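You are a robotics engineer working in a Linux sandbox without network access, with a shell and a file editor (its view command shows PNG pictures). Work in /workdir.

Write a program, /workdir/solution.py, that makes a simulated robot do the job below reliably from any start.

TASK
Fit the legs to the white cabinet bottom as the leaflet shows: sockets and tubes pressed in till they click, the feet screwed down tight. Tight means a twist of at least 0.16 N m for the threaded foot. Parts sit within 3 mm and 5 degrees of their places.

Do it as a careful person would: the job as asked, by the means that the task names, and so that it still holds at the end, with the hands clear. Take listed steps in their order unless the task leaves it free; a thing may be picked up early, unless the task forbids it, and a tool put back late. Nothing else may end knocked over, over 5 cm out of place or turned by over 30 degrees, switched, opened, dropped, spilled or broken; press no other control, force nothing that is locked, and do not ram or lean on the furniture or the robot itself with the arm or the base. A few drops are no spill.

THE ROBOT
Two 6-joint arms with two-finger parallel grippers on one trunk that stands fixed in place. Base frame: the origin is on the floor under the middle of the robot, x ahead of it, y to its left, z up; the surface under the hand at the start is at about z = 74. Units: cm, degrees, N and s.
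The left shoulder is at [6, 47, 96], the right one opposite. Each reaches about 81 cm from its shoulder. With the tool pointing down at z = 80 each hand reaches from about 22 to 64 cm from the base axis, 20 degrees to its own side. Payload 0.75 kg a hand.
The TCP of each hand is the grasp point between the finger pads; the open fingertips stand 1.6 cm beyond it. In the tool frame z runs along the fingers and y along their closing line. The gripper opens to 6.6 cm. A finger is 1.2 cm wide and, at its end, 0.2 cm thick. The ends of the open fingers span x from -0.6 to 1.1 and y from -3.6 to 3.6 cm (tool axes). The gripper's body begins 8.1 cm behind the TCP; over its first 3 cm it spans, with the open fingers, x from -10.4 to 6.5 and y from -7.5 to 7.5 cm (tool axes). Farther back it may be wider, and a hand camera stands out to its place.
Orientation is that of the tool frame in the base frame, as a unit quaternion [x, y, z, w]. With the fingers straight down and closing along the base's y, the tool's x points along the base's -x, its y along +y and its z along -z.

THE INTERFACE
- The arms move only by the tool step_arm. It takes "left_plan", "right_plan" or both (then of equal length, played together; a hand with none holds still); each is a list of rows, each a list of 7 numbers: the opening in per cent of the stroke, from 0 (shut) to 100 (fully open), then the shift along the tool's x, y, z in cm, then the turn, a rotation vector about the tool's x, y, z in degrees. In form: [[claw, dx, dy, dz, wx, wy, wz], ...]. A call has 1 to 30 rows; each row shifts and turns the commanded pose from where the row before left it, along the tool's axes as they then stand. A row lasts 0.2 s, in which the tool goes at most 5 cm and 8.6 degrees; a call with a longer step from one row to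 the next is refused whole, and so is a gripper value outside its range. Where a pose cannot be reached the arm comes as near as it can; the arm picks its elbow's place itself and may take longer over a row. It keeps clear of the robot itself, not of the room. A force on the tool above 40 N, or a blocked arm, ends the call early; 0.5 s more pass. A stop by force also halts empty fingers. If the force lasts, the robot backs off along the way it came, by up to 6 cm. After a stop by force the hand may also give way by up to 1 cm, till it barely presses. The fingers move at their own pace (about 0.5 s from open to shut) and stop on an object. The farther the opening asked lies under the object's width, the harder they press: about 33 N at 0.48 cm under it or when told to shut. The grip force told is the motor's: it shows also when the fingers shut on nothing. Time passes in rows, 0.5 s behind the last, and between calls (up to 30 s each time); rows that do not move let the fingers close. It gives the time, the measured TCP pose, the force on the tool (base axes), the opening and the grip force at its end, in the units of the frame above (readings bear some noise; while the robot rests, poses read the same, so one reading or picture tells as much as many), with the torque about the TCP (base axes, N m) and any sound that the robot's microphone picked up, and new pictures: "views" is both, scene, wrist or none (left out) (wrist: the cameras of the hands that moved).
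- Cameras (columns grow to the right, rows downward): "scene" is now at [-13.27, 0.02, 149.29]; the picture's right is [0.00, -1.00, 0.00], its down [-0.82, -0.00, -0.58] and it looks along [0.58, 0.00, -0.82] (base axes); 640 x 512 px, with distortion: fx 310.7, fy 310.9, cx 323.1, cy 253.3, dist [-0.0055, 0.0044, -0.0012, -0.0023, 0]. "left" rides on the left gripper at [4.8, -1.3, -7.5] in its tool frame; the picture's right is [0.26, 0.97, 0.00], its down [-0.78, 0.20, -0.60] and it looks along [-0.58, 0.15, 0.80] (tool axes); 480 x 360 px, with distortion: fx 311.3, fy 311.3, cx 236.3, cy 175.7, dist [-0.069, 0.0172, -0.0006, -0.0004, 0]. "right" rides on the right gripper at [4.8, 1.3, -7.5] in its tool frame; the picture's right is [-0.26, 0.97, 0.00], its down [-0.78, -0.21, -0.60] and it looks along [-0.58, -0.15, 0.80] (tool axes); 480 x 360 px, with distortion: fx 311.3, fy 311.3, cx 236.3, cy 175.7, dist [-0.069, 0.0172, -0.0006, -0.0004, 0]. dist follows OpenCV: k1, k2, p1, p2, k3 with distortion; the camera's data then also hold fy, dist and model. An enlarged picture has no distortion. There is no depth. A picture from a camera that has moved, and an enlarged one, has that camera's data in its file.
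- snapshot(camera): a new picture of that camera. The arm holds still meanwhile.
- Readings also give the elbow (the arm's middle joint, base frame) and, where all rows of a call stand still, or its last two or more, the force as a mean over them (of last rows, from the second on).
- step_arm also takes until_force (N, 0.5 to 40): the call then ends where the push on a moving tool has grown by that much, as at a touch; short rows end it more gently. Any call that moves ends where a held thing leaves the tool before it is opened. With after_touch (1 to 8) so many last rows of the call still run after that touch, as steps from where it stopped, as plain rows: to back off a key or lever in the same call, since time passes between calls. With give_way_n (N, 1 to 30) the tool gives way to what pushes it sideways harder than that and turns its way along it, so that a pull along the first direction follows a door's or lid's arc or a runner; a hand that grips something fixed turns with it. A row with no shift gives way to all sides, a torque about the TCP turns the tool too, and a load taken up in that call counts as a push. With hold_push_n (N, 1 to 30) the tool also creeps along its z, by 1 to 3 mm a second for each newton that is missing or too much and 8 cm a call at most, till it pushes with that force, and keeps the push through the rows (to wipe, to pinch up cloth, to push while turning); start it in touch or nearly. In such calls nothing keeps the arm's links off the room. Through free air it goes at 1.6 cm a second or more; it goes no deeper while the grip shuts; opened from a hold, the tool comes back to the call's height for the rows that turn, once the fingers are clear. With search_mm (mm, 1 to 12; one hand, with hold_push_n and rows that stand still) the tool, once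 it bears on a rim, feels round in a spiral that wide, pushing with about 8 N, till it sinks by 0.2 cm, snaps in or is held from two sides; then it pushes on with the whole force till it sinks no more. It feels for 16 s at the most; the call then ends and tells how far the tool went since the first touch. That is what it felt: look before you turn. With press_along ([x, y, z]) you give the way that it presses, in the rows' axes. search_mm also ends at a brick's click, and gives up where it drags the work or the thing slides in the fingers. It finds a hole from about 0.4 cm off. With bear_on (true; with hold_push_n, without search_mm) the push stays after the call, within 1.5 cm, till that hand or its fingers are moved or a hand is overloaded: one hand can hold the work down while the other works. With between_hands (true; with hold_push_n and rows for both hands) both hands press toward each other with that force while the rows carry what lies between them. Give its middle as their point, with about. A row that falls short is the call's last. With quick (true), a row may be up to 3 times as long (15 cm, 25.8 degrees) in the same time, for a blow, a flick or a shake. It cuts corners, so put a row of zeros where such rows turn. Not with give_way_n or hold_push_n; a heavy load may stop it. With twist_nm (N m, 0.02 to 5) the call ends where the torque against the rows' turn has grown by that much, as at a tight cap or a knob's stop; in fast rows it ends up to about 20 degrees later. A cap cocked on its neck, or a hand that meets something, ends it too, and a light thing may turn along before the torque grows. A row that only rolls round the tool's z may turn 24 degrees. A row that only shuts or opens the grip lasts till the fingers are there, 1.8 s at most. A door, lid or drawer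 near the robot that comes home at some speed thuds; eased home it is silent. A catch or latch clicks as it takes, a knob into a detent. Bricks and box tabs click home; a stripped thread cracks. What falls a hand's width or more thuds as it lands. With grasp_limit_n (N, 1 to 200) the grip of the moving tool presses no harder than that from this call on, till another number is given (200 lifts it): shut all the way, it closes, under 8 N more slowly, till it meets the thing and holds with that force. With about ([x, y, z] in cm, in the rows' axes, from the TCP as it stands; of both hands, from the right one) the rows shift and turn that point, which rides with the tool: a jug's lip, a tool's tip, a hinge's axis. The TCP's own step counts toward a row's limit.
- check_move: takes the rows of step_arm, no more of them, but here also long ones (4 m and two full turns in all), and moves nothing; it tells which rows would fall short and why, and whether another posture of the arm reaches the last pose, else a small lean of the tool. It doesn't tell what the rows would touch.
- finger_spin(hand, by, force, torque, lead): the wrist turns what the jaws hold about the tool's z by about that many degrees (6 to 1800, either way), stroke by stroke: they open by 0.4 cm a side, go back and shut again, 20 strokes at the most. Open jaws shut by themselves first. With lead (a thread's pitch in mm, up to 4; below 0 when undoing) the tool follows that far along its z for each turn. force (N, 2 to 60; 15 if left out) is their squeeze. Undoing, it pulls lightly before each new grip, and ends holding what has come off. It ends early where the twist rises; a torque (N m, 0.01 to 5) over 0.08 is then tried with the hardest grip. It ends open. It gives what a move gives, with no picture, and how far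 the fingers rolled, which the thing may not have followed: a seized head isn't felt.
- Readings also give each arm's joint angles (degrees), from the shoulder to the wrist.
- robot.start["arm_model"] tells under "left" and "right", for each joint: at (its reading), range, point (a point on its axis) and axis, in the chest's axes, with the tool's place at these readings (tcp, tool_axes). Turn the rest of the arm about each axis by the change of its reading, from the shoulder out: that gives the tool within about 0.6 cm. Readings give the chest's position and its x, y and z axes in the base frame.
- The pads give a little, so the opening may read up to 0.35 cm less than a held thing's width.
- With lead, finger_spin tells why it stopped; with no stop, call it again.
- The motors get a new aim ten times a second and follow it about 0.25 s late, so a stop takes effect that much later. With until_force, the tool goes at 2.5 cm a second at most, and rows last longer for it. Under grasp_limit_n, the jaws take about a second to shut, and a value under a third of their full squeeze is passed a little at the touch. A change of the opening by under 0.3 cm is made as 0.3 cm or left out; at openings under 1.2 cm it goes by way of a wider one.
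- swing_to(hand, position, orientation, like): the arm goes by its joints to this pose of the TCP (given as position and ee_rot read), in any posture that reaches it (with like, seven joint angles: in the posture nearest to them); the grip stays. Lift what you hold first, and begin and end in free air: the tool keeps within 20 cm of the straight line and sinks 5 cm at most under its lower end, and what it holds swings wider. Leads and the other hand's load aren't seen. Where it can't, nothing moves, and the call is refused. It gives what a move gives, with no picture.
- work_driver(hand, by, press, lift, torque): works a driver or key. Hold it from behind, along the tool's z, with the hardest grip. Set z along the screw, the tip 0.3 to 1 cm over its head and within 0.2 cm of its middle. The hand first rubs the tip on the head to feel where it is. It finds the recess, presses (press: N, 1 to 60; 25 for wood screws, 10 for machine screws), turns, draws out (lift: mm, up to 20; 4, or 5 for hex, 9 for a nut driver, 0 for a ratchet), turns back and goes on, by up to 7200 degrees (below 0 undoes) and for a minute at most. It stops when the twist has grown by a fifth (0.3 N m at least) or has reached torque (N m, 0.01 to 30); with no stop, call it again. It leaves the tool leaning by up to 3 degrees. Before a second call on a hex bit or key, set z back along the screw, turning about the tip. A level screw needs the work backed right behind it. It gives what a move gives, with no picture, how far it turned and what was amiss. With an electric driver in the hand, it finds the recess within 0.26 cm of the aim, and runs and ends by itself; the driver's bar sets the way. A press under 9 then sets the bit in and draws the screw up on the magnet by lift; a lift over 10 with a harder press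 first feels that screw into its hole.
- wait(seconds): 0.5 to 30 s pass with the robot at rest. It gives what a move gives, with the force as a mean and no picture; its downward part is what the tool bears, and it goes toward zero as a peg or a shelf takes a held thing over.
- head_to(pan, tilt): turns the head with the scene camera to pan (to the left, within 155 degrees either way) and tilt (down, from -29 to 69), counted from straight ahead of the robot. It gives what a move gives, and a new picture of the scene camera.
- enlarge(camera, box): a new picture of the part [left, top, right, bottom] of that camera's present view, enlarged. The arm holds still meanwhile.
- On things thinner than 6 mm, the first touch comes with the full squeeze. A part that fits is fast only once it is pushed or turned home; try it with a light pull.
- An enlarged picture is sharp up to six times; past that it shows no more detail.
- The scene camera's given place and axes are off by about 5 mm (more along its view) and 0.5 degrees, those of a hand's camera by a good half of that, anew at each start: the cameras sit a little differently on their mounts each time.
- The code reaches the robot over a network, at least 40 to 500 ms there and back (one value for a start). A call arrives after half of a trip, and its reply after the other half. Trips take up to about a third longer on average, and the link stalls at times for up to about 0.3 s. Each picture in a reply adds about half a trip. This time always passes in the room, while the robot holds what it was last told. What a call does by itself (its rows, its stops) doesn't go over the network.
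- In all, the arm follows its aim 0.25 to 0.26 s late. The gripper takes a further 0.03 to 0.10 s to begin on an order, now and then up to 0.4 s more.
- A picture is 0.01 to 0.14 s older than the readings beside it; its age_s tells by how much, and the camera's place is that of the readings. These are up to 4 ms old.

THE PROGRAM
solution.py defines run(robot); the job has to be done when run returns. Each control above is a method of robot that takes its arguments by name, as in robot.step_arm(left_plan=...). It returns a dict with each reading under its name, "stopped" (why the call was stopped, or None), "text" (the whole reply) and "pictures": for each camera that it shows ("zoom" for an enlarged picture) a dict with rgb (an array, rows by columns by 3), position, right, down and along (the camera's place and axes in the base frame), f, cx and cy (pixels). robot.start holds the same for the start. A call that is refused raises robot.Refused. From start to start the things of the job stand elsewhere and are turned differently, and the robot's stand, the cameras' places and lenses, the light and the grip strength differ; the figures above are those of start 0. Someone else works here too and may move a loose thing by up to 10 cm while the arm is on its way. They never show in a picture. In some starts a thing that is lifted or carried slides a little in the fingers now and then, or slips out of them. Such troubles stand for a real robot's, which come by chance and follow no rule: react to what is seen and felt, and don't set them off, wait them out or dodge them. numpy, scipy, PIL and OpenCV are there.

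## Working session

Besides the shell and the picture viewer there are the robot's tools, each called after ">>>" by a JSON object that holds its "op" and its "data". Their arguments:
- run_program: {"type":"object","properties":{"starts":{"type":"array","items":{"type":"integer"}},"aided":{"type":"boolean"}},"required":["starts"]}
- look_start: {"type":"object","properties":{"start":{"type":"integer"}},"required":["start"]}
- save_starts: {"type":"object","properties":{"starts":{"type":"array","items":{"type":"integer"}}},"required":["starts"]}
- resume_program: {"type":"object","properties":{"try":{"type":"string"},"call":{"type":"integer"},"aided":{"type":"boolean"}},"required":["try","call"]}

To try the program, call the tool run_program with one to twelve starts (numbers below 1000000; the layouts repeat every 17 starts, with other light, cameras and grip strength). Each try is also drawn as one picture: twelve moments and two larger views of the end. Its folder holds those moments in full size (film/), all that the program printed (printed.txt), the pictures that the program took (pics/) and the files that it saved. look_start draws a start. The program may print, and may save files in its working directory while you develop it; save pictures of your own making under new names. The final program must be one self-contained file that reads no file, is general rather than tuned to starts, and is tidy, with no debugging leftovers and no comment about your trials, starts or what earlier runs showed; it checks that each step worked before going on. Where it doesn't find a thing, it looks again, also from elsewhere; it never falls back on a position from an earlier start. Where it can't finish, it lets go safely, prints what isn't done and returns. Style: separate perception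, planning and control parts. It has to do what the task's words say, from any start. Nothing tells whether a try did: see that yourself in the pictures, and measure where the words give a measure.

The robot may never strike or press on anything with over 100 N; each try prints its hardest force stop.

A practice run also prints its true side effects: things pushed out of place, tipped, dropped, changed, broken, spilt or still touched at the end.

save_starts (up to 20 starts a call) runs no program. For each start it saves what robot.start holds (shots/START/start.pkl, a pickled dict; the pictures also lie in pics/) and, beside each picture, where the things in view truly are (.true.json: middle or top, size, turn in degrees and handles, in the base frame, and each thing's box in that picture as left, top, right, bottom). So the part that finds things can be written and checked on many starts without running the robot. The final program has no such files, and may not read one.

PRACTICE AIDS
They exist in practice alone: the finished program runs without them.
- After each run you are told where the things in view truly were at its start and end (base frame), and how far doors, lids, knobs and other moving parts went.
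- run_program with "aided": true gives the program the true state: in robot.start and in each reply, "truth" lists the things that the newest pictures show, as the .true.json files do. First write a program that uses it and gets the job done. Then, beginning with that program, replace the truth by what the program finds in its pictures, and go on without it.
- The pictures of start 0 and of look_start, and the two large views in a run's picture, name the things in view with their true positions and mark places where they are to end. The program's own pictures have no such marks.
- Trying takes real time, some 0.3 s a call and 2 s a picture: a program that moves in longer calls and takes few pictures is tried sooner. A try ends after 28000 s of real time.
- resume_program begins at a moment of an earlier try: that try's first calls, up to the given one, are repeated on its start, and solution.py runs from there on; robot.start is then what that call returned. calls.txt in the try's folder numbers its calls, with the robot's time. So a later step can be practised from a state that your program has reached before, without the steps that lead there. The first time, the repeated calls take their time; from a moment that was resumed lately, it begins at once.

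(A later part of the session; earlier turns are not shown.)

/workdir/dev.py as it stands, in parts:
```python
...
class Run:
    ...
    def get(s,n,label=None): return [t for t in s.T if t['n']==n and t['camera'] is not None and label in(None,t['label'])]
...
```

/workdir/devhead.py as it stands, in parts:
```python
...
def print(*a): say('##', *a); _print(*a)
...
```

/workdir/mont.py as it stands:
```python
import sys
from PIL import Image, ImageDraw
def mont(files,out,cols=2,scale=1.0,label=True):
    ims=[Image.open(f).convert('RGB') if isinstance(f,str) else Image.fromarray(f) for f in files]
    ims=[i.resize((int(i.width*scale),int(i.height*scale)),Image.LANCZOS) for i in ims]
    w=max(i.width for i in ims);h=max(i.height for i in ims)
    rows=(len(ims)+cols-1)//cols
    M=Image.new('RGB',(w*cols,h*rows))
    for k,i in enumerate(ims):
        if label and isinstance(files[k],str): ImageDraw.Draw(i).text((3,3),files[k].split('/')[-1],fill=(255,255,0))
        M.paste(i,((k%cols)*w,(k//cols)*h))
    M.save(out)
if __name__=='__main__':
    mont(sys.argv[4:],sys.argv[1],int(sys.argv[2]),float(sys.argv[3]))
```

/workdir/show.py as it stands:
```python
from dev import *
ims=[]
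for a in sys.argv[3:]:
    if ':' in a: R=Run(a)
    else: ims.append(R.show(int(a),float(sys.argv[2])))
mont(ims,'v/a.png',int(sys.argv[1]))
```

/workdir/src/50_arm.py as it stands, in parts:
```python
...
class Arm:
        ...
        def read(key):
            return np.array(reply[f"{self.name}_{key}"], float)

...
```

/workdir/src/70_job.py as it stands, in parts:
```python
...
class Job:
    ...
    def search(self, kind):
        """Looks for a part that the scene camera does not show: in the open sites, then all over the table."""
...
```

```bash
cd /workdir; cat src/60_moves.py
```

```text
# ======================================================================================
# Control: the steps of the work
# ======================================================================================

PARKED = np.array([-25.0, -16.0, 110.0, 0.0, 86.0, 0.0])
DOWN = (0, 0, -0.5, 0, 0, 0)
NEAR_ENOUGH = 1.2       # to its goal, for the panel to be left as it lies
THREAD = 0.4            # cm a turn
DOWN_WITHIN = 0.2       # a foot that is seen so near to its seat may be at its thread's end
TIGHT = 0.16            # N m: the twist that the task asks for
RUNNING = 0.16          # the most that the wrist reads, through its friction, while a foot turns freely
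STOP = 0.42             # what it reads when a foot is well past tight and at its stop

# Where a part is tried till it goes in, from its place as it is seen: how far, and which way.
TRIES = [(0, 0), (0, 0), (0.15, 0), (0.15, 120), (0.15, 240), (0, 0), (0.15, 60), (0.15, 180), (0.15, 300),
         (0.3, 30), (0.3, 150), (0.3, 270)]


def up(T, height):
    return shift(0, 0, height) @ T


class Fitter:
    """Picks parts up, puts them down, and makes them fast."""

    def __init__(self, eyes, planner):
        self.eyes, self.planner, self.world = eyes, planner, planner.world

    # ---- getting about

    def check(self, arm, stopped):
        if arm.load and not arm.grips(arm.load.kind):
            kind, arm.load = arm.load.kind, None
            raise Setback(f"the {kind.name} slipped out of the {arm.name} hand")
        if stopped:
            raise Setback(f"the {arm.name} arm was stopped: {stopped}")

    def travel(self, arm, goal, opening=None):
        """Goes through free air to this posture."""
        arm.check_reach(goal)
        balls = hand_balls(STROKE)
        if arm.load:
            corners = arm.load.corners[::2]
            balls = np.vstack([hand_balls(arm.load.kind.width), np.c_[corners, np.zeros(len(corners))]])
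        if arm.adrift:
            arm.line(up(arm.tool, 3), pace=0.4)
            arm.anchor()
        for k, leg in enumerate(self.planner.way(arm, goal, balls)):
            self.check(arm, arm.follow(leg, opening if k else None, pace=1.0 if arm.load else 1.2))
        if opening not in (None, arm.opening):
            arm.grip(opening)

    def move(self, arm, tool, pace=0.5):
        self.check(arm, arm.line(tool, pace=pace))

    def retreat(self, arm, tool, pace=0.5):
        """Moves away from the work, and more slowly if the joints' friction sets off a stop."""
        self.check(arm, arm.line(tool, pace=pace) and arm.line(tool, pace=0.15))

    def park(self, arm):
        if arm.adrift or np.abs(arm.q - PARKED).max() > 4:
            self.travel(arm, PARKED)
            arm.anchor()

    def let_go(self, arm, opening):
        """Opens the hand, a little at first so that the part comes to rest, and draws it back."""
        arm.load = None
        arm.grip(min(arm.gap + 0.6, STROKE), grasp_limit_n=200)
        arm.grip(max(opening, arm.opening))
        self.retreat(arm, backed(arm.tool))

    # ---- picking up

    def roll(self, pick):
        """Rolls a lying tube aside between the fingertips."""
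        arm, tool = pick.arm, self.planner.straddle(pick.arm, pick.thing)
        if tool is None:
            self.planner.failed.append(pick.tool)
            raise Setback("the tube cannot be reached")
        self.travel(arm, arm.cal.joints(up(tool, 3)), CAGE)
        self.move(arm, up(tool, 1))
        self.move(arm, tool, 0.2)
        say("   straddle", offset(tool, arm.tool))  #DEV
        self.move(arm, shift(pick.roll + 0.3 * unit(pick.roll)) @ tool, 0.1)
        say("   rolled", offset(tool, arm.tool), "wanted", pick.roll)  #DEV
        self.retreat(arm, up(arm.tool, 3))
        rolled = pick.thing.moved(np.r_[pick.roll, 0, 0, 0])
        self.world.parts[self.world.parts.index(pick.thing)] = rolled
        return rolled

    def close_on(self, pick):
        """From just over a part: comes down round it and shuts the hand."""
        arm = pick.arm
        stopped = arm.line(backed(pick.tool, 3.5), opening=pick.opening, pace=0.6) or arm.line(pick.tool, pace=0.3)
        if not stopped and length(offset(pick.tool, arm.tool)[:3]) > 0.3:
            stopped = arm.line(shift(offset(arm.tool, pick.tool)[:3].clip(-0.3, 0.3)) @ pick.tool, pace=0.3)
        say("   at grasp", offset(pick.tool, arm.tool), "F", arm.force)  #DEV
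        arrived = not stopped and (inverse(arm.tool) @ pick.tool)[2, 3] < 0.5
        if not arrived or arm.grip(0, grasp_limit_n=200) or not arm.grips(pick.thing.kind):
            self.planner.failed.append(pick.tool)
            arm.grip(pick.opening)
            self.retreat(arm, backed(arm.tool))
            raise Setback(f"the {arm.name} hand did not get hold of the {pick.thing.kind.name}")

    def lift(self, pick):
        """Lifts the gripped part; but sets it back if it stood in a site and the panel comes along."""
        arm, start = pick.arm, pick.arm.tool
        arm.load = part(pick.thing.kind, inverse(pick.grasp))
        self.world.parts.remove(pick.thing)
        self.retreat(arm, up(start, LIFT))
        picture = arm.look()
        self.eyes.load(arm, picture)
        if not all(self.eyes.panel(arm, picture, site, lately=True) for site in self.world.sites_near(pick.thing, 2.5)):
            self.planner.failed.append(start)
            self.retreat(arm, start, 0.2)
            self.let_go(arm, pick.opening)
            raise Setback(f"the {pick.thing.kind.name} does not come free of the panel")

    def pick_up(self, route):
        pick, arm = route.pick, route.pick.arm
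        onward, rolls = {arm: route.onward[arm]}, 0
        for _ in range(5):
            self.travel(arm, arm.cal.joints(backed(pick.tool)), pick.opening)
            seen = self.eyes.part(arm, pick.thing)
            if seen is None or seen.kind is not pick.thing.kind:
                raise Setback(f"the {pick.thing.kind.name} is not where it was seen")
            before, pick = pick, self.planner.best_pick([seen], onward, near=pick.tool)
            say(f"   pick cost {pick.cost:.1f} lean {lean(pick.tool):.0f} roll {pick.roll} opening {pick.opening:.1f}")  #DEV
            if not np.isfinite(pick.cost):
                break
            if pick.roll.any() and rolls < 2:
                pick, rolls = replace(pick, thing=self.roll(pick), roll=np.zeros(3)), rolls + 1
            elif length(offset(before.tool, pick.tool)[:3]) < 2.5 and turning(before.tool, pick.tool) < 22:
                pick = replace(pick, roll=np.zeros(3))
                self.close_on(pick)
                self.lift(pick)
                return arm
        self.planner.failed.append(route.pick.tool)
        raise Setback(f"no grasp was found for the {pick.thing.kind.name}")

    # ---- putting down

    def put_down(self, arm, place):
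        """Sets the part down for a new grasp."""
        kind = arm.load.kind
        self.travel(arm, arm.cal.joints(up(place.pose @ inverse(arm.load.pose), LIFT)))
        self.eyes.load(arm, arm.look())
        tool = aligned(place.pose, arm.carried) @ inverse(arm.load.pose)
        self.move(arm, up(tool, 1.2))
        self.move(arm, up(tool, -0.25), 0.2)
        say("   put", offset(tool, arm.tool), "F", arm.force)  #DEV
        self.world.staged = part(kind, place.pose)
        self.world.parts.append(self.world.staged)
        self.let_go(arm, place.opening)

    # ---- putting in

    def sight_site(self, arm, target):
        """Brings the part near its site, so that the camera sees both; tells how it can be put in there."""
        kind, site = arm.load.kind, target.site

        def best_place():
            return self.planner.best_place(arm, kind, arm.load.pose, [self.planner.site_target(kind, site)])

        for surveys in range(3):
            place = best_place()
            if not np.isfinite(place.cost):
                return place
            tool = place.pose @ inverse(arm.load.pose)
            self.travel(arm, arm.cal.joints(self.planner.beside(arm, up(tool, kind.entry + HOVER))))
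            picture = arm.look()
            if self.eyes.load(arm, picture) and self.eyes.panel(arm, picture, site, strict=not surveys):
                return best_place()
            self.travel(arm, self.planner.aside(arm))
            self.eyes.survey(parts=False)
            if length(self.world.seat(site, kind)[:3, 3] - place.pose[:3, 3]) < 1.2:
                self.planner.failed.append(tool)
        raise Setback(f"the {kind.name}'s place was not found")

    def close_in(self, arm, tool, height, bias):
        """Lets the load down in short steps till it hangs at this height over where it is with this tool pose;
        tells by how much the aim has to be off for that, or None if something is in the way."""
        def miss():
            return ((arm.tool - tool) @ arm.load.pose)[:3, 3]

        for _ in range(9):
            over = miss()[2] - height
            if over < 0.16:
                break
            if over > 0.8 and bias[2] < -0.4:
                return None
            wanted = height + over * (0.55 if length(miss()[:2]) < 0.1 or over > 0.6 else 0.75) - 0.05
            self.move(arm, shift(bias) @ up(tool, wanted), 0.15)
            bias = bias - 0.6 * (miss() - wanted * UP).clip(-0.25, 0.25)
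            say("     down", miss(), "bias", bias)  #DEV
        return bias

    def insert(self, arm, place):
        """Feels the part into its place, where it then lies loose."""
        kind, site, bias = arm.load.kind, place.target.site, np.zeros(3)
        depth, tool = kind.entry - kind.play, place.pose @ inverse(arm.load.pose)

        def miss():
            return arm.carried.pose[:3, 3] - self.world.seat(site, kind)[:3, 3]

        self.travel(arm, arm.cal.joints(up(tool, kind.entry + 1.5)))
        self.world.handled = site
        for distance, way in TRIES:
            arm.anchor()
            picture = arm.look()
            self.eyes.load(arm, picture)
            if not self.eyes.panel(arm, picture, site, lately=True):
                raise Setback("the panel is not where it was seen")
            tool = aligned(self.world.seat(site, kind), arm.carried) @ inverse(arm.load.pose)
            tool = shift(distance * turn("z", way)[:3, 0]) @ tool
            bias = self.close_in(arm, tool, kind.entry, bias * (1, 1, 0))
            if bias is None:
                self.world.pending = site
                self.retreat(arm, up(arm.tool, 2))
                break
            say("   near", miss())  #DEV
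            self.move(arm, shift(bias) @ up(tool, kind.entry - min(0.65, depth + 0.25)), 0.12)
            say("   probe", miss(), "F", arm.force)  #DEV
            if miss()[2] < kind.entry - min(0.28, 0.6 * depth):
                if miss()[2] > kind.play + 0.15:
                    self.move(arm, up(arm.tool, kind.play - miss()[2] - 0.1), 0.2)
                say("   in", miss(), "F", arm.force)  #DEV
                if self.eyes.panel(arm, arm.look(), site, lately=True) and length(miss()[:2]) < 0.6:
                    return
            self.retreat(arm, up(arm.tool, kind.entry + 1.1 - miss()[2]), 0.3)
        self.planner.failed.append(tool)
        raise Setback(f"the {kind.name} did not go in")

    def press(self, arm, site):
        """Presses the held part straight down, harder and harder, till it clicks; tells the greatest force."""
        point, rest, hardest = apply(self.world.panel.pose, (*site, 0)), arm.slack(DOWN), 0.0
        for push in (6, 12, 17, 21, 25, 28, 31, 34, 37, 41, 46, 52):
            stopped = arm.clicked or arm.send([rest + arm.lead(point, push)] * 2)
            hardest = max(hardest, arm.force[2])
            say(f"   press {push}", arm.tool[:3, 3] - point, "F", arm.force)  #DEV
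            if stopped or arm.clicked:
                break
        arm.send([arm.slack((0,) * 6) + arm.lead(point, 3)] * 2)
        return hardest

    def gauge(self, arm, site, kind, lately=False):
        """How high over its seat the part stands that the hand sees in this site; None if none stands in it."""
        world, picture = self.world, arm.look()
        if not self.eyes.panel(arm, picture, site, lately):
            raise Setback("the panel is not where it was seen")
        height = self.eyes.height(arm, picture, site, kind, lately)
        if height is None and not (lately or kind in world.legs[site] or site in world.threaded):
            self.eyes.stray(arm, site, kind)
        elif height is not None and kind is FOOT and height < FOOT.play - THREAD:
            world.threaded.add(site)
        return height

    def inspect(self, arm, goal, opening, site, kind):
        """Brings one hand over a site, and gauges the part there."""
        for other in self.planner.arms:
            if other is not arm:
                self.park(other)
        self.travel(arm, arm.cal.joints(goal), opening)
        arm.anchor()
        return self.gauge(arm, site, kind)

    def look_into(self, site, kind):
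        """The most upright grasp of the part that stands in this site, with the hand over it; None if none does."""
        pick = self.planner.top_hold(kind, site)
        if not np.isfinite(pick.cost):
            raise Setback(f"the {kind.name}'s place cannot be reached")
        height = self.inspect(pick.arm, backed(pick.tool), pick.opening, site, kind)
        if height is None:
            return None
        return replace(pick, thing=part(kind, up(self.world.seat(site, kind), np.clip(height, 0, kind.entry))))

    def take_hold(self, site, kind):
        pick = self.look_into(site, kind)
        if pick is None:
            raise Setback(f"the {kind.name} is not in its place")
        self.close_on(pick)
        self.world.handled = site
        return pick

    def drag(self, arm, site, goal):
        """Slides the held panel a short way, and looks how it has followed; False if it cannot go on."""
        world = self.world
        grip, gap = inverse(world.panel.pose) @ arm.tool, arm.gap
        stopped = arm.line(goal @ grip, pace=0.35)
        say("   slide", offset(goal @ grip, arm.tool), "F", arm.force)  #DEV
        arm.send([arm.slack((0,) * 6)] * 2)
        world.panel = world.panel.toward(arm.tool @ inverse(grip), 1)
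        return self.eyes.panel(arm, arm.look(), site) and not stopped and abs(arm.gap - gap) < 0.5

    def slide_panel(self, arm, site, places):
        """Slides the panel, which the hand holds by a leg, to the first of these poses that it can.
        The leg turns a little in the grip, so it goes in short passes."""
        world = self.world
        world.handled = site
        for _ in range(2):
            start = world.panel
            goal = next((T for T in places if self.planner.can_slide(arm, arm.tool, T)), start.pose)
            far = start.apart(goal)
            say("   goal", offset(world.panel.pose, goal))  #DEV
            shares = np.linspace(0, 1, int(far / 4) + 2)[1:]
            if far < NEAR_ENOUGH or not all(self.drag(arm, site, start.toward(goal, share).pose) for share in shares):
                break
        world.bench = world.panel.pose

    # ---- screwing

    def tighten(self, arm, axis):
        """Leans into the thread with a firm grip, a degree or two at a time, till the foot comes to its stop;
        True if it has then taken a twist that makes it tight."""
        arm.send([arm.aim] * 3, 0, grasp_limit_n=200)
        start, felt = arm.tool, [0.0]
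        for twist in ([0.25, 0.35] + [0.4] * 24) * arm.grips(FOOT):
            lead = arm.lead(axis, 7, twist)
            arm.send([arm.q + lag(arm.q, (lead / 0.15).clip(-1, 1)) + lead] * 3)
            felt.append(arm.torque[2])
            gone = offset(start, arm.tool)
            say(f"   tighten torque {arm.torque} F {arm.force} gone {gone}")  #DEV
            runs_free = len(felt) > 2 and max(felt[-2:]) < RUNNING
            if felt[-1] > STOP or runs_free or arm.adrift or length(gone[:2]) > 0.5 or -gone[5] > 26:
                break
        if not arm.adrift:
            arm.send([arm.slack((0,) * 6)] * 2)
        return felt[-1] > STOP or min(felt[-2:]) > RUNNING + TIGHT

    def stroke(self, arm, tools, heights):
        """Turns the foot through these tool poses with a grip that slips before anything is forced;
        tells through how many it went, and whether it came to the thread's end."""
        path = arm.cal.joints(tools)
        arm.send([arm.aim] * 6, 0, grasp_limit_n=9)
        if not arm.grips(FOOT):
            return 0, False
        free = max(np.sum(heights > DOWN_WITHIN) - 1, 0)
        marks = sorted({0, *range(free, len(path) - 3, 6), len(path) - 1})
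        for first, last in zip(marks, marks[1:]):
            low = heights[last] <= DOWN_WITHIN
            stopped = arm.follow(path[first + 1:last + 1], **({"twist_nm": 0.14} if low else {}))
            say(f"   turn {first}-{last} miss {offset(tools[last], arm.tool)} torque {arm.torque} F {arm.force} gap {arm.gap}")  #DEV
            if stopped or (low and arm.torque[2] > RUNNING):
                return first + np.argmin(turning(arm.tool, tools[first:last + 1])), True
        return len(path) - 1, heights[0] < DOWN_WITHIN

    def screw(self, site):
        """Screws down the foot that lies in the tube at this site, and sees after each stroke how far it has come."""
        arm, sweep = self.planner.strokes(self.world.seat(site, FOOT))
        if arm is None:
            raise Setback("the foot cannot be reached")
        over = [backed(up(self.world.seat(site, FOOT), FOOT.play) @ sweep[0], d) for d in (3, 2, 1, 0)]
        goal = next((tool for tool in over if np.isfinite(strain(arm, tool))), over[-1])
        height = self.inspect(arm, goal, STROKE, site, FOOT)
        self.world.handled = site
        turned, ended = 0, False
        while height is not None and turned < 2200:
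            seat = self.world.seat(site, FOOT)
            heights = np.clip(height, 0, FOOT.play) - THREAD * SWEEP_STEP * np.arange(len(sweep)) / 360
            heights = heights[heights > -0.07].clip(min=0)
            tools = np.array([up(seat, z) @ tool for z, tool in zip(heights, sweep)])
            self.move(arm, tools[0], 0.3)
            if not (ended and height < DOWN_WITHIN):
                gone, ended = self.stroke(arm, tools, heights)
            elif self.tighten(arm, seat[:3, 3]):
                return self.let_go(arm, STROKE)
            else:
                gone, ended = 0, False
            turned += max(gone * SWEEP_STEP, 40)
            say(f"   stroke {gone * SWEEP_STEP} total {turned}")  #DEV
            arm.grip(STROKE, grasp_limit_n=200)
            back = up(seat, heights[0] + 0.8) @ sweep[gone::-1]
            self.check(arm, arm.follow(arm.cal.joints(back), pace=1.3))
            arm.anchor()
            height = self.gauge(arm, site, FOOT, lately=True)
        self.retreat(arm, backed(arm.tool))
        raise Setback("the foot is not in its place" if height is None else "the foot does not get tight")
```

```bash
cd /workdir; cat dev.py; cat > x8.py <<'E'
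from dev import *
R=Run('33:118')
for n in range(508,537):
    name,kw,r=R.L[n]
    h='left' if 'left_plan' in kw or kw.get('hand')=='left' else 'right'
    print(n,name,h,len(kw.get(h+'_plan',[])),{k:v for k,v in kw.items() if 'plan' not in k and k not in('position','orientation','like')},r.get('time'),r.get(h+'_position'),r.get(h+'_force'),r.get(h+'_finger_gap'),r.get(h+'_joint angles'), list(r.get('pictures',{})))
E
python3 x8.py
```

```text
import glob,json,pickle,os,sys,time
for _f in sorted(glob.glob('/workdir/src/[0-9]*.py')): exec(compile(open(_f).read(),_f,'exec'))
from mont import mont
DEV={}
def say(*a): print(*a)
def trace(*a,**k): pass
np.set_printoptions(precision=2,suppress=True,linewidth=200)
def load(f):
    raw=json.load(open(f.replace('.png','.json'))); raw['rgb']=cv2.imread(f)[...,::-1]
    return Picture.of(raw)
def draw(pic,sights,x,scale=1,gamma=1.0):
    im=np.ascontiguousarray(cv2.resize((255*(pic.rgb/255)**gamma).astype(np.uint8),None,fx=scale,fy=scale,interpolation=cv2.INTER_CUBIC))
    for s in sights:
        _,px,_=s.samples(x); sup=s.support(x)
        for p,w in zip(px,sup):
            cv2.circle(im,tuple(np.round(((p+.5)*scale-.5)*16).astype(int)),int(10*scale**.5),(0,255,0) if w>.4 else (255,0,0),-1,cv2.LINE_AA,4)
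    return im
def toolpose(r,h): return pose(Rotation.from_quat(r[h+'_ee_rot']).as_matrix(),r[h+'_position'])
def q6(r,h): return np.array(r[h+'_joint angles'])[[0,1,3,4,5,6]]
def pics_of(run):
    """log entries with their picture files attached"""
    L=pickle.load(open(run+'/log.pkl','rb'))
    files={c:sorted(glob.glob(f'{run}/pics/*_{c}.png'),key=lambda f:int(os.path.basename(f).split('_')[0])) for c in ('left','right','scene','zoom')}
    for name,kw,r in L:
        for c,p in (r.get('pictures') or {}).items():
            p['file']=files[c].pop(0) if files[c] else None
    return L
def qfine(K,r,h,told=None,mount=None):
    q=q6(r,h).astype(float); T=toolpose(r,h); w=np.r_[[1/.006]*3,[1/.04]*3]
    if told is not None: T=pose((told@inverse(mount))[:3,:3],T[:3,3]); w[3:]=1/.01
    J=K.jacobian(q).copy(); J[:3]*=np.pi/180
    A=np.vstack([J*w[:,None],np.eye(6)/.03]); b=np.r_[offset(K.tool(q),T)*w,np.zeros(6)]
    return q+np.linalg.lstsq(A,b,rcond=None)[0]
def calibs():
    D=pickle.load(open('/workdir/cal1.pkl','rb')); out={}
    for run,(st,rows) in D.items():
        for h in ('left','right'):
            K=Kinematics(st['arm_model'][h],np.array([0,0,96.]))
            rr=[r for r in rows if r['h']==h and r['score']>.55]
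            Ms=[inverse(toolpose(r['r'],h))@r['told'] for r in rr]
            M=pose(Rotation.from_matrix([m[:3,:3] for m in Ms]).mean().as_matrix(),np.mean([m[:3,3] for m in Ms],0))
            C=Calibration(K,M); qs=[qfine(K,r['r'],h,r['told'],M) for r in rr]
            W=[np.linalg.cholesky(np.linalg.inv(np.linalg.inv(r['info'])+np.diag([.02]*3+[.04]*3)**2)).T for r in rr]
            res=lambda x:np.concatenate([w@offset(C.camera(q,x),r['true']) for w,q,r in zip(W,qs,rr)]+[x/C.DOUBT])
            C.x=least_squares(res,C.x,loss='soft_l1').x; out[int(run.split('start')[1]),h]=C
    return out
def all_truth(d):
    n=int(d.split('start')[1]); out={}
    for f in glob.glob(f'/workdir/shots/{n%17}/pics/*.true.json'):
        for t in json.load(open(f))['things']: out[t['name'],tuple(t['centre'])]=t
    for t in pickle.load(open(d+'/log.pkl','rb'))[0][2].get('truth',[]): out[t['name'],tuple(t['centre'])]=t
    return list(out.values())
def mosaic(d): return overhead([load(f) for f in sorted(glob.glob(d+'/pics/*zoom.png'))[:4]])
RUNS=[glob.glob(f'/workdir/runs/01[6789]_start{n}')[0] for n in range(17,51)]
def tiles_of(d): return [load(f) for f in sorted(glob.glob(d+'/pics/*zoom.png'))[:4]]
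def first_look(d):
    tiles=tiles_of(d)
    for it in range(2):
        O=Overview(tiles); P=O.panel(); B=O.boards(); e=camera_error(O.picture,[P]+B)
        for t in tiles: t.camera=nudge(t.camera,e)
    O=Overview(tiles); return O,O.panel(),O.boards(),tiles
class FakeRobot:
    def __init__(s,d):
        s.start=pickle.load(open(d+'/log.pkl','rb'))[0][2]
        for c,p in s.start['pictures'].items(): p['rgb']=np.zeros((8,8,3),np.uint8)
def offline(d):
    f=d+'/world.pkl'
    if not os.path.exists(f):
        O,P,B,tiles=first_look(d); tab=O.table([P]+B); lf=O.leaflet(P); parts=PartFinder(O,[P]+B,lf,tab).find()
        pickle.dump((tab.edges,[l.shape.corners for l in lf],P.pose,[b.pose for b in B],[(KINDS.index(p.kind),p.pose) for p in parts]),open(f,'wb'))
    e,lf,P,B,parts=pickle.load(open(f,'rb'))
    W=World(Table(e),[Thing(Shape([Block(l)]),np.eye(4)) for l in lf],Thing(PANEL,P),[Thing(BOARD,b) for b in B],P,P,[part(KINDS[k],T) for k,T in parts])
    r=FakeRobot(d); return W,[Arm(r,h) for h in ('left','right')]
KN={k.name:k for k in KINDS}
def thing_of(n,T):
    if isinstance(n,np.ndarray): return Thing(Shape([Block(n)]),T)
    if n in KN: return part(KN[n],T)
    return Thing(BOARD if n=='board' else PANEL,T)
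class Run:
    def __init__(s,d):
        d=str(d)
        if not d.startswith('runs'): a,b=d.split(':'); d=f'runs/{int(a):03d}_start{b}'
        s.d=d; s.L=pics_of(d); s.T=pickle.load(open(d+'/trace.pkl','rb'))
    def pic(s,t):
        p=load(list(s.L[t['n']][2]['pictures'].values())[0]['file']); p.camera=t['camera']; return p
    def get(s,n,label=None): return [t for t in s.T if t['n']==n and t['camera'] is not None and label in(None,t['label'])]
    def show(s,n,scale=1,gamma=.6,label=None):
        ts=s.get(n,label); p=s.pic(ts[0]); S=[]
        for t in ts:
            th=[thing_of(*a) for a in t['things']]
            S+=[sight_of(p,a,lambda x:x,[thing_of(*b) for b in t['screens']]+[b for b in th[1:] if b is not a],7) for a in th]
        return draw(p,S,np.zeros(6),scale,gamma)
    def truth(s,n): return s.L[n][2].get('truth',[])
def aims_of(R):
    """per call: (index, hand, q before, q after, aim before, aim after, rows)"""
    st=R.L[0][2]; K={h:Kinematics(st['arm_model'][h],np.array(st['chest position'])) for h in ('left','right')}
    T={}; q={}; out=[]
    for i,(name,kw,r) in enumerate(R.L):
        for h in K:
            if h+'_position' not in r: continue
            qn=qfine(K[h],r,h)
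            if name=='swing_to' and kw['hand']==h: T[h]=pose(Rotation.from_quat(kw['orientation']).as_matrix(),kw['position'])
            elif name=='step_arm' and h+'_plan' in kw and T.get(h) is not None:
                a0=K[h].joints(T[h])
                for row in kw[h+'_plan']: T[h]=T[h]@pose(spin(row[4:]),row[1:4])
                if r['stopped'] or any('out of reach' in k for k in r): T[h]=None
                else: out.append((i,h,q[h],qn,a0,K[h].joints(T[h]),len(kw[h+'_plan'])))
            q[h]=qn
    return out
508 step_arm right 1 {} 974.6 [44.43, -5.8, 87.81] [-7.2, -8.0, 0.0] 4.85 [48.3, 40.4, 0.0, 64.2, -3.9, 65.9, 44.2] []
509 step_arm right 2 {} 975.7 [44.46, -5.6, 87.31] [1.8, 0.1, 6.0] 4.85 [48.3, 40.7, 0.0, 64.6, -3.8, 64.7, 44.3] []
510 step_arm right 1 {'views': 'wrist'} 976.6 [44.46, -5.6, 87.31] [1.4, 0.4, 6.7] 4.85 [48.3, 40.7, 0.0, 64.6, -3.8, 64.6, 44.3] ['right']
511 step_arm right 3 {'grasp_limit_n': 200} 978.5 [44.31, -5.49, 87.13] [0.3, 0.7, 3.5] 5.44 [48.4, 40.8, 0.0, 64.7, -3.6, 64.6, 44.3] []
512 step_arm right 3 {} 980.5 [44.28, -5.49, 86.98] [2.5, 2.8, 3.2] 6.55 [48.5, 40.9, 0.0, 64.9, -3.6, 64.4, 44.3] []
513 step_arm right 6 {} 982.4 [43.33, -5.56, 92.26] [-1.0, -0.9, -6.6] 6.55 [49.1, 36.9, 0.0, 61.7, -3.2, 71.9, 44.3] []
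514 step_arm right 1 {} 983.8 [43.27, -5.58, 93.81] [-1.1, -2.0, -6.2] 6.55 [49.1, 36.4, 0.0, 59.7, -3.1, 74.5, 44.1] []
515 step_arm right 25 {} 989.5 [43.75, -6.19, 93.22] [-6.4, -6.3, -0.6] 6.55 [46.4, 43.0, 0.0, 48.3, 2.5, 86.4, -124.6] []
516 step_arm right 2 {} 990.6 [44.35, -5.41, 90.39] [3.5, 3.1, 4.5] 6.55 [46.5, 45.9, 0.0, 48.5, 2.3, 82.8, -124.9] []
517 swing_to right 0 {'hand': 'right'} 991.6 [44.38, -5.39, 90.29] [-0.9, -1.4, -1.8] 6.55 [46.5, 45.9, 0.0, 48.6, 2.3, 82.6, -124.9] []
518 step_arm right 1 {'views': 'wrist'} 992.5 [44.38, -5.38, 90.31] [-1.5, -2.7, -1.8] 6.55 [46.5, 45.9, 0.0, 48.6, 2.3, 82.6, -124.9] ['right']
519 step_arm right 6 {} 995.2 [44.44, -5.45, 87.21] [2.4, 3.5, 3.1] 6.55 [46.4, 47.3, 0.0, 52.0, 2.3, 78.1, -125.1] []
520 step_arm right 6 {'grasp_limit_n': 9} 998.4 [44.4, -5.57, 86.87] [-5.1, -3.4, 2.8] 4.88 [46.4, 47.3, 0.0, 52.6, 2.1, 77.7, -125.1] []
521 step_arm right 30 {} 1005.1 [44.75, -5.55, 86.69] [4.4, 5.2, -0.8] 4.88 [46.1, 48.4, 0.0, 50.9, 2.5, 78.6, 51.4] []
522 step_arm right 20 {} 1009.8 [44.4, -5.83, 86.59] [-0.5, -0.5, -8.4] 4.88 [46.2, 47.0, 0.0, 53.7, 2.4, 76.9, 169.5] []
523 step_arm right 3 {'grasp_limit_n': 200} 1011.3 [44.39, -5.79, 86.66] [-0.9, -1.5, -4.9] 6.59 [46.2, 46.9, 0.0, 53.7, 2.5, 77.0, 169.8] []
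524 step_arm right 30 {} 1018.1 [44.49, -5.37, 87.51] [16.4, 15.7, 0.7] 6.59 [46.6, 47.7, 0.0, 50.5, 2.0, 79.5, -56.1] []
525 step_arm right 9 {} 1020.6 [44.34, -5.48, 87.77] [5.6, 4.3, -3.1] 6.59 [46.6, 46.7, 0.0, 51.9, 2.0, 78.7, -124.8] []
526 swing_to right 0 {'hand': 'right'} 1021.5 [44.35, -5.47, 87.77] [3.4, 4.7, 0.2] 6.59 [46.6, 46.7, 0.0, 51.9, 2.0, 78.6, -124.9] []
527 step_arm right 1 {'views': 'wrist'} 1022.5 [44.35, -5.47, 87.77] [4.3, 4.3, 1.1] 6.59 [46.6, 46.7, 0.0, 51.9, 2.0, 78.6, -124.9] ['right']
528 step_arm right 2 {} 1024.2 [44.28, -5.58, 86.84] [3.4, 2.7, 3.9] 6.59 [46.5, 46.9, 0.0, 53.4, 2.2, 77.1, -124.8] []
529 step_arm right 6 {'grasp_limit_n': 9} 1027.5 [44.25, -5.64, 86.53] [-4.1, -3.5, 3.3] 4.85 [46.4, 47.0, 0.0, 53.9, 2.5, 76.6, -124.3] []
530 step_arm right 30 {} 1034.2 [44.66, -5.76, 86.37] [13.3, 12.7, 4.5] 4.85 [46.1, 47.8, 0.0, 52.7, 2.2, 77.3, 52.0] []
531 step_arm right 20 {} 1037.6 [45.5, -6.22, 88.69] [-1.9, -0.3, 1.8] 4.29 [44.8, 45.2, 0.0, 53.1, 3.3, 77.0, 118.5] []
532 step_arm right 3 {'grasp_limit_n': 200} 1039.2 [45.53, -6.26, 88.55] [-10.3, -9.2, -0.8] 6.59 [44.8, 45.2, 0.0, 53.3, 3.2, 76.9, 118.5] []
533 step_arm right 30 {} 1046.0 [44.49, -5.42, 88.44] [11.1, 11.3, -1.1] 6.59 [46.5, 45.9, 0.0, 52.2, 2.0, 78.2, -109.1] []
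534 step_arm right 2 {} 1047.1 [44.51, -5.42, 88.48] [15.3, 16.6, 0.4] 6.59 [46.5, 45.8, 0.0, 52.4, 2.0, 78.0, -124.6] []
535 swing_to right 0 {'hand': 'right'} 1048.0 [44.49, -5.44, 88.43] [0.6, 0.8, -1.4] 6.59 [46.5, 45.7, 0.0, 52.6, 2.0, 77.9, -124.7] []
536 step_arm right 1 {'views': 'wrist'} 1049.0 [44.49, -5.44, 88.44] [1.0, 0.6, -1.0] 6.59 [46.5, 45.7, 0.0, 52.6, 2.0, 77.9, -124.7] ['right']
```

```bash
cd /workdir; python3 show.py 3 1 33:118 471 483 503 510 518 527 536 ; ls runs/033_start118/ runs/033_start118/film; python3 - <<'E'
from dev import *
R=Run('33:118')
for n in (522,530,531,532): print(n,R.L[n][2].get('text'));print()
for t in R.T:
    if t['n'] in (468,492,527) : print(t['n'],t['label'],[(a[0] if isinstance(a[0],str) else 'blk',a[1][:3,3]) for a in t['things']][:3])
E
```

```text
runs/033_start118/:
calls.txt
dev.txt
film
film.png
log.pkl
pics
printed.txt
solution.py
trace.pkl

runs/033_start118/film:
00_0s.png
01_56s.png
02_101s.png
03_146s.png
04_206s.png
05_294s.png
06_414s.png
07_569s.png
08_779s.png
09_925s.png
10_1085s.png
11_1265s.png
522 time: 1009.8
left_position: [30.84, 58.51, 104.57]
left_ee_rot: [-0.216, 0.976, 0.0, 0.003]
left_force: [0.6, 0.5, -0.2]
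left_wrist_torque: [0.0, 0.0, -0.03]
left_finger_gap: 5.25
left_finger_force: 0.0
left_joint angles: [-24.9, -16.2, 0.0, 109.9, 0.1, 86.1, 0.0]
left_elbow: [3.6, 45.89, 126.51]
right_position: [44.4, -5.83, 86.59]
right_ee_rot: [0.882, 0.47, 0.013, -0.026]
right_force: [-0.5, -0.5, -8.4]
right_wrist_torque: [0.1, -0.16, 0.01]
right_finger_gap: 4.88
right_finger_force: 8.6
right_joint angles: [46.2, 47.0, 0.0, 53.7, 2.4, 76.9, 169.5]
right_elbow: [24.01, -28.19, 112.1]
right joints allow a turn about the tool's z of: [0.0, -340.0]
chest position: [-0.01, 0.01, 96.01]
chest axes: [[1.0, 0.0, -0.0001], [0.0, 1.0, 0.0], [0.0001, 0.0, 1.0]]
head pan, tilt: [0.0, 51.9]

530 time: 1034.2
left_position: [30.84, 58.51, 104.58]
left_ee_rot: [-0.216, 0.976, 0.0, 0.003]
left_force: [0.5, 0.0, 0.0]
left_wrist_torque: [0.03, -0.03, -0.03]
left_finger_gap: 5.25
left_finger_force: 0.0
left_joint angles: [-24.9, -16.2, 0.0, 109.9, 0.1, 86.1, 0.0]
left_elbow: [3.6, 45.89, 126.51]
right_position: [44.66, -5.76, 86.37]
right_ee_rot: [0.056, 0.998, 0.027, -0.001]
right_force: [13.3, 12.7, 4.5]
right_wrist_torque: [-0.3, 0.29, 0.06]
right_finger_gap: 4.85
right_finger_force: 8.4
right_joint angles: [46.1, 47.8, 0.0, 52.7, 2.2, 77.3, 52.0]
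right_elbow: [24.2, -28.11, 111.79]
right joints allow a turn about the tool's z of: [120.0, -220.0]
chest position: [-0.03, 0.01, 96.01]
chest axes: [[1.0, 0.0, 0.0001], [0.0, 1.0, 0.0], [-0.0001, 0.0, 1.0]]
head pan, tilt: [0.0, 51.9]

531 time: 1037.6
left_position: [30.84, 58.52, 104.57]
left_ee_rot: [-0.216, 0.976, 0.0, 0.003]
left_force: [-0.4, 1.0, -0.1]
left_wrist_torque: [0.04, 0.0, -0.02]
left_finger_gap: 5.25
left_finger_force: 0.1
left_joint angles: [-24.9, -16.2, 0.0, 109.9, 0.1, 86.1, 0.0]
left_elbow: [3.6, 45.89, 126.51]
right_position: [45.5, -6.22, 88.69]
right_ee_rot: [0.603, 0.796, 0.044, -0.022]
right_force: [-1.9, -0.3, 1.8]
right_wrist_torque: [-0.14, 0.07, -0.02]
right_finger_gap: 4.29
right_finger_force: 0.1
right_joint angles: [44.8, 45.2, 0.0, 53.1, 3.3, 77.0, 118.5]
right_elbow: [24.08, -28.99, 112.89]
right joints allow a turn about the tool's z of: [50.0, -290.0]
chest position: [-0.02, 0.01, 96.01]
chest axes: [[1.0, 0.0, 0.0], [0.0, 1.0, 0.0], [0.0, 0.0, 1.0]]
head pan, tilt: [0.0, 51.9]
stops so far: 1, the hardest at 40 N
stopped in row 14 (right hand): the force on the tool passed its limit at 40 N (the readings are from after the stop); the commanded pose is now the measured one

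532 time: 1039.2
left_position: [30.85, 58.49, 104.58]
left_ee_rot: [-0.216, 0.976, 0.0, 0.003]
left_force: [0.5, 0.3, 0.1]
left_mean force: [0.2, 0.18, 0.01]
left_wrist_torque: [0.01, -0.01, 0.02]
left_finger_gap: 5.25
left_finger_force: 0.1
left_joint angles: [-24.9, -16.2, 0.0, 109.9, 0.1, 86.1, 0.0]
left_elbow: [3.6, 45.89, 126.51]
right_position: [45.53, -6.26, 88.55]
right_ee_rot: [0.603, 0.796, 0.043, -0.021]
right_force: [-10.3, -9.2, -0.8]
right_mean force: [-6.77, -7.01, -0.55]
right_wrist_torque: [0.2, -0.1, -0.04]
right_finger_gap: 6.59
right_finger_force: 0.0
right_joint angles: [44.8, 45.2, 0.0, 53.3, 3.2, 76.9, 118.5]
right_elbow: [24.1, -29.09, 112.91]
right joints allow a turn about the tool's z of: [50.0, -290.0]
chest position: [-0.02, 0.01, 96.01]
chest axes: [[1.0, 0.0, 0.0], [0.0, 1.0, 0.0], [0.0, 0.0, 1.0]]
head pan, tilt: [0.0, 51.9]
heard: thud, thud, thud, thud
stops so far: 1, the hardest at 40 N

468 survey []
492 survey []
527 panel [('blk', array([36.54,  1.52, 75.8 ])), ('socket', array([45.98,  8.79, 75.8 ])), ('tube', array([45.98,  8.79, 76.3 ]))]
527 height [('foot', array([45.07, -6.8 , 85.16]))]
```

View /workdir/v/a.png

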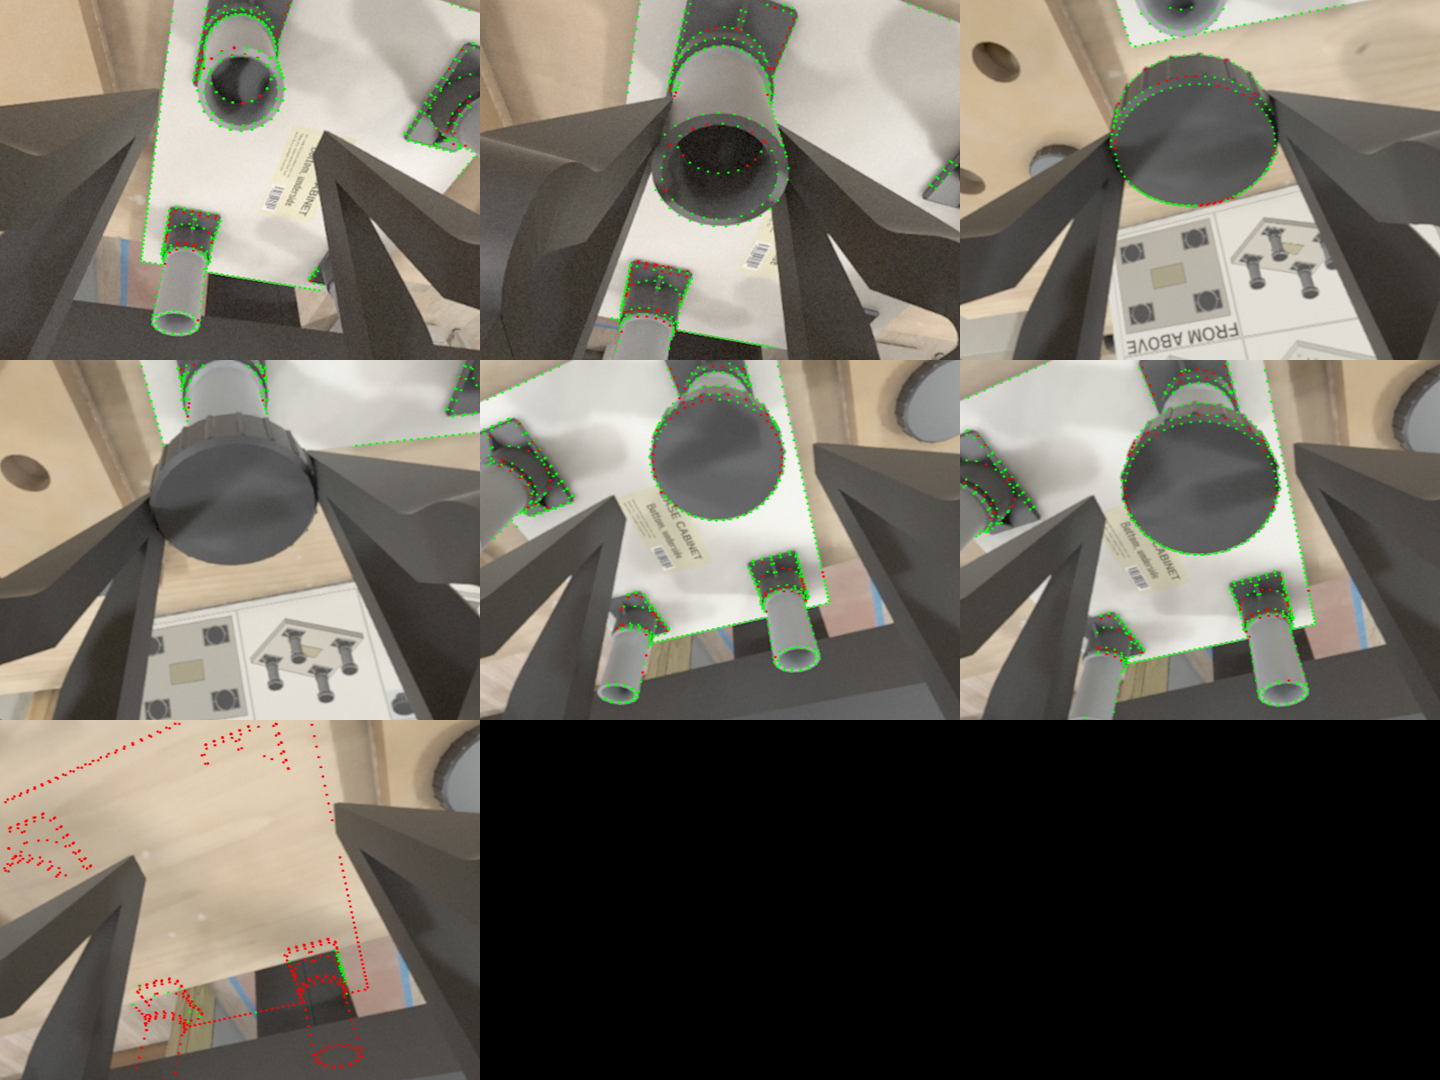

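```bash
cd /workdir; cat > x9.py <<'E'
import glob,re
import numpy as np
rows=[]
for f in sorted(glob.glob('runs/0[23]*/dev.txt')):
    L=open(f).read().split('\n')
    h=None
    for i,l in enumerate(L):
        m=re.search(r'height \S+ miss \[(.*?)\]',l)
        if m: h=float(m.group(1).split()[2])
        if ' stroke ' in l:
            nxt=[x for x in L[i+1:i+4] if 'panel' in x and 'moved' in x]
            turn=[x for x in L[max(i-4,0):i] if ' turn ' in x]
            if nxt:
                v=np.array(re.search(r'moved \[(.*?)\]',nxt[0]).group(1).split(),float)
                rows.append((f,l.split()[0],h,l.split()[3],v,turn[-1] if turn else '',nxt[0]))
print(len(rows))
a=np.array([abs(r[4][5]) for r in rows]); d=np.array([np.hypot(*r[4][:2]) for r in rows])
print(np.percentile(a,[50,90,99]),np.percentile(d,[50,90,99]))
for r in rows:
    if abs(r[4][5])>3 or np.hypot(*r[4][:2])>0.8 or float(r[6].split()[3])<.4: print(r[0],r[1],'h',r[2],'stroke',r[3],r[4],'\n    ',r[5][:200])
E
python3 x9.py; grep -n "force on the tool" runs/0[23]*/dev.txt | cut -c1-150
```

```text
875
[0.12  0.426 2.14 ] [0.08944272 0.24058243 1.04592291]
runs/022_start20/dev.txt 501 h 1.16 stroke 100 [ 0.18  0.9   0.02 -0.03 -0.08  1.05] 
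      501    981    turn 0 miss [ 0.39 -0.39 -0.11 -0.57 -0.41  0.31] torque [ 0.26 -0.14  0.23] F [-12.  -16.2   0. ]
runs/023_start27/dev.txt 618 h 0.05 stroke 0 [-1.02 -0.76  0.01  0.09  0.21 -2.51] 
     
runs/023_start27/dev.txt 643 h -0.0 stroke 0 [-0.93 -0.16 -0.19 -0.1  -0.27 -1.62] 
     
runs/023_start32/dev.txt 609 h -0.1 stroke 0 [ 0.33 -0.86 -0.02  0.42 -0.01 -3.3 ] 
     
runs/023_start32/dev.txt 664 h 0.54 stroke 165 [ 0.81 -0.83  0.07 -0.04  0.02  1.06] 
      664   1188    turn 20 miss [ 0.86 -0.11  0.65  0.13 -1.3  35.75] torque [ 0.24 -0.07 -0.06] F [ 4.4  8.  -3. ]
runs/024_start22/dev.txt 548 h -0.0 stroke 0 [-1.86  0.92  0.68  0.67  0.17 -4.62] 
     
runs/024_start22/dev.txt 563 h 0.07 stroke 130 [-1.77  0.47  0.01  0.08  0.18 -2.73] 
      563   1103    turn 20 miss [ 0.56 -0.92 -0.04 -0.66 -0.31 -0.75] torque [-0.06  0.21 -0.08] F [11.6  9.5  2.8]
runs/024_start22/dev.txt 738 h 0.11 stroke 0 [-1.16 -1.15  0.02 -0.39  0.02  1.29] 
     
runs/025_start17/dev.txt 541 h 0.06 stroke 140 [-0.87 -0.39  0.    0.19 -0.28 -2.55] 
      541    920    turn 20 miss [-0.66 -0.47 -1.07 -0.74  0.88  0.93] torque [ 0.32 -0.17  0.33] F [-15.7 -17.2  -5.7]
runs/025_start17/dev.txt 551 h -0.02 stroke 0 [-1.14 -1.69  0.02 -0.1   0.14 -5.86] 
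     
runs/025_start17/dev.txt 557 h -0.05 stroke 100 [-1.03 -0.48  0.03 -0.17  0.14 -2.99] 
      557    956    turn 0 miss [-0.06 -0.49 -0.21 -0.27 -0.33  0.83] torque [ 0.19 -0.09  0.24] F [ -6.2 -10.7  -0.1]
runs/028_start27/dev.txt 641 h 0.07 stroke 0 [-0.99 -0.22 -0.1   0.    0.08 -1.95] 
     
runs/028_start29/dev.txt 662 h -0.01 stroke 0 [-0.06 -0.09  0.36  0.19  0.37 -6.54] 
     
runs/029_start57/dev.txt 718 h 0.09 stroke 40 [-0.47 -0.88 -0.05  0.03  0.06  0.6 ] 
      718   1230    turn 0-8 miss [ 0.05 -0.41 -0.66 -0.86  0.22  0.52] torque [ 0.31 -0.14  0.34] F [-13.1 -14.8  -0.3] gap 4.68
runs/031_start80/dev.txt 598 h 1.07 stroke 0 [-0.16  1.65  0.02  0.1   0.01  0.84] 
     
runs/032_start102/dev.txt 587 h 0.84 stroke 305 [ 0.44 -0.29  0.09  0.04  0.08  4.27] 
      587   1052    turn 0-61 miss [ 0.31 -0.45 -0.38 -0.16  0.13 -0.31] torque [ 0.29 -0.14  0.07] F [ 9.9  6.4 -6.4] gap 4.85
runs/033_start118/dev.txt 531 h 0.86 stroke 245 [-1.46 -0.27  0.02 -0.06 -0.    1.2 ] 
      531   1038    turn 0-59 miss [ 1.11 -0.38  2.12  1.75 -1.67 50.04] torque [-0.14  0.07 -0.02] F [-1.9 -0.3  1.8] gap 4.29
runs/020_start1/dev.txt:138: 215    390    ! None stopped in row 4 (left hand): the force on the tool passed its limit at 40 N (the readings are from 
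runs/020_start3/dev.txt:194: 286    543    ! None stopped in row 5 (right hand): the force on the tool passed its limit at 49 N (the readings are from
runs/020_start3/dev.txt:195: 286    543 ## the right arm was stopped: stopped in row 5 (right hand): the force on the tool passed its limit at 49 N (t
runs/020_start3/dev.txt:207: 305    580    ! None stopped in row 2 (right hand): the force on the tool passed its limit at 41 N (the readings are from
runs/020_start6/dev.txt:409: 655   1098    ! None stopped in row 2 (right hand): the force on the tool passed its limit at 40 N (the readings are from
runs/020_start6/dev.txt:410: 655   1098 ## the right arm was stopped: stopped in row 2 (right hand): the force on the tool passed its limit at 40 N (t
runs/022_start17/dev.txt:89: 151    269    ! snap stopped in row 2 (right hand): the force on the tool passed its limit at 40 N (the readings are from
runs/022_start17/dev.txt:532: 829   1580    ! None stopped in row 19 (left hand): the force on the tool passed its limit at 46 N (the readings are fro
runs/022_start17/dev.txt:533: 829   1580 ## the left arm was stopped: stopped in row 19 (left hand): the force on the tool passed its limit at 46 N (t
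runs/022_start17/dev.txt:557: 870   1653    ! None stopped in row 19 (left hand): the force on the tool passed its limit at 42 N (the readings are fro
runs/022_start17/dev.txt:558: 870   1653 ## the left arm was stopped: stopped in row 19 (left hand): the force on the tool passed its limit at 42 N (t
runs/022_start20/dev.txt:70: 114    242    ! snap stopped in row 2 (left hand): the force on the tool passed its limit at 40 N (the readings are from 
runs/023_start23/dev.txt:69: 116    259    ! None stopped in row 2 (left hand): the force on the tool passed its limit at 40 N (the readings are from 
runs/023_start23/dev.txt:83: 145    323    ! None stopped in row 5 (right hand): the force on the tool passed its limit at 40 N (the readings are from
runs/023_start23/dev.txt:84: 145    323 ## the right arm was stopped: stopped in row 5 (right hand): the force on the tool passed its limit at 40 N (t
runs/023_start23/dev.txt:85: 149    330    ! None stopped in row 6 (right hand): the force on the tool passed its limit at 40 N (the readings are from
runs/023_start23/dev.txt:86: 149    330 ## the right arm was stopped: stopped in row 6 (right hand): the force on the tool passed its limit at 40 N (t
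runs/023_start23/dev.txt:87: 153    337    ! None stopped in row 6 (right hand): the force on the tool passed its limit at 40 N (the readings are from
runs/023_start23/dev.txt:88: 153    337 ## the right arm was stopped: stopped in row 6 (right hand): the force on the tool passed its limit at 40 N (t
runs/023_start23/dev.txt:89: 157    345    ! None stopped in row 6 (right hand): the force on the tool passed its limit at 40 N (the readings are from
runs/023_start23/dev.txt:90: 157    345 ## the right arm was stopped: stopped in row 6 (right hand): the force on the tool passed its limit at 40 N (t
runs/023_start32/dev.txt:421: 664   1188    ! pop, pop, thud, thud stopped in row 13 (right hand): the force on the tool passed its limit at 55 N (the
runs/023_start32/dev.txt:448: 713   1288    ! None stopped in row 9 (right hand): the force on the tool passed its limit at 40 N (the readings are fro
runs/023_start32/dev.txt:449: 713   1288 ## the right arm was stopped: stopped in row 9 (right hand): the force on the tool passed its limit at 40 N (
runs/023_start32/dev.txt:450: 716   1294    ! None stopped in row 8 (right hand): the force on the tool passed its limit at 40 N (the readings are fro
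runs/023_start32/dev.txt:451: 716   1294 ## the right arm was stopped: stopped in row 8 (right hand): the force on the tool passed its limit at 40 N (
runs/023_start32/dev.txt:452: 719   1297    ! None stopped in row 4 (right hand): the force on the tool passed its limit at 48 N (the readings are fro
runs/023_start32/dev.txt:453: 719   1297 ## the right arm was stopped: stopped in row 4 (right hand): the force on the tool passed its limit at 48 N (
runs/024_start21/dev.txt:164: 241    447    ! None stopped in row 2 (left hand): the force on the tool passed its limit at 40 N (the readings are from
runs/024_start30/dev.txt:162: 226    353    ! snap stopped in row 2 (left hand): the force on the tool passed its limit at 40 N (the readings are from
runs/025_start17/dev.txt:94: 162    297    ! snap stopped in row 2 (right hand): the force on the tool passed its limit at 40 N (the readings are from
runs/025_start30/dev.txt:84: 122    207    ! snap stopped in row 2 (left hand): the force on the tool passed its limit at 40 N (the readings are from 
runs/025_start32/dev.txt:43:  79    160    ! snap stopped in row 2 (left hand): the force on the tool passed its limit at 40 N (the readings are from 
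runs/029_start32/dev.txt:46:  83    184    ! None stopped in row 2 (left hand): the force on the tool passed its limit at 40 N (the readings are from 
runs/029_start57/dev.txt:503: 856   1530    ! None stopped in row 7 (right hand): the force on the tool passed its limit at 40 N (the readings are fro
runs/029_start57/dev.txt:504: 856   1530 ## the right arm was stopped: stopped in row 7 (right hand): the force on the tool passed its limit at 40 N (
runs/029_start57/dev.txt:506: 864   1547    ! None stopped in row 19 (right hand): the force on the tool passed its limit at 40 N (the readings are fr
runs/029_start57/dev.txt:507: 864   1547 ## the right arm was stopped: stopped in row 19 (right hand): the force on the tool passed its limit at 40 N 
runs/033_start118/dev.txt:335: 531   1038    ! None stopped in row 14 (right hand): the force on the tool passed its limit at 40 N (the readings are f
```

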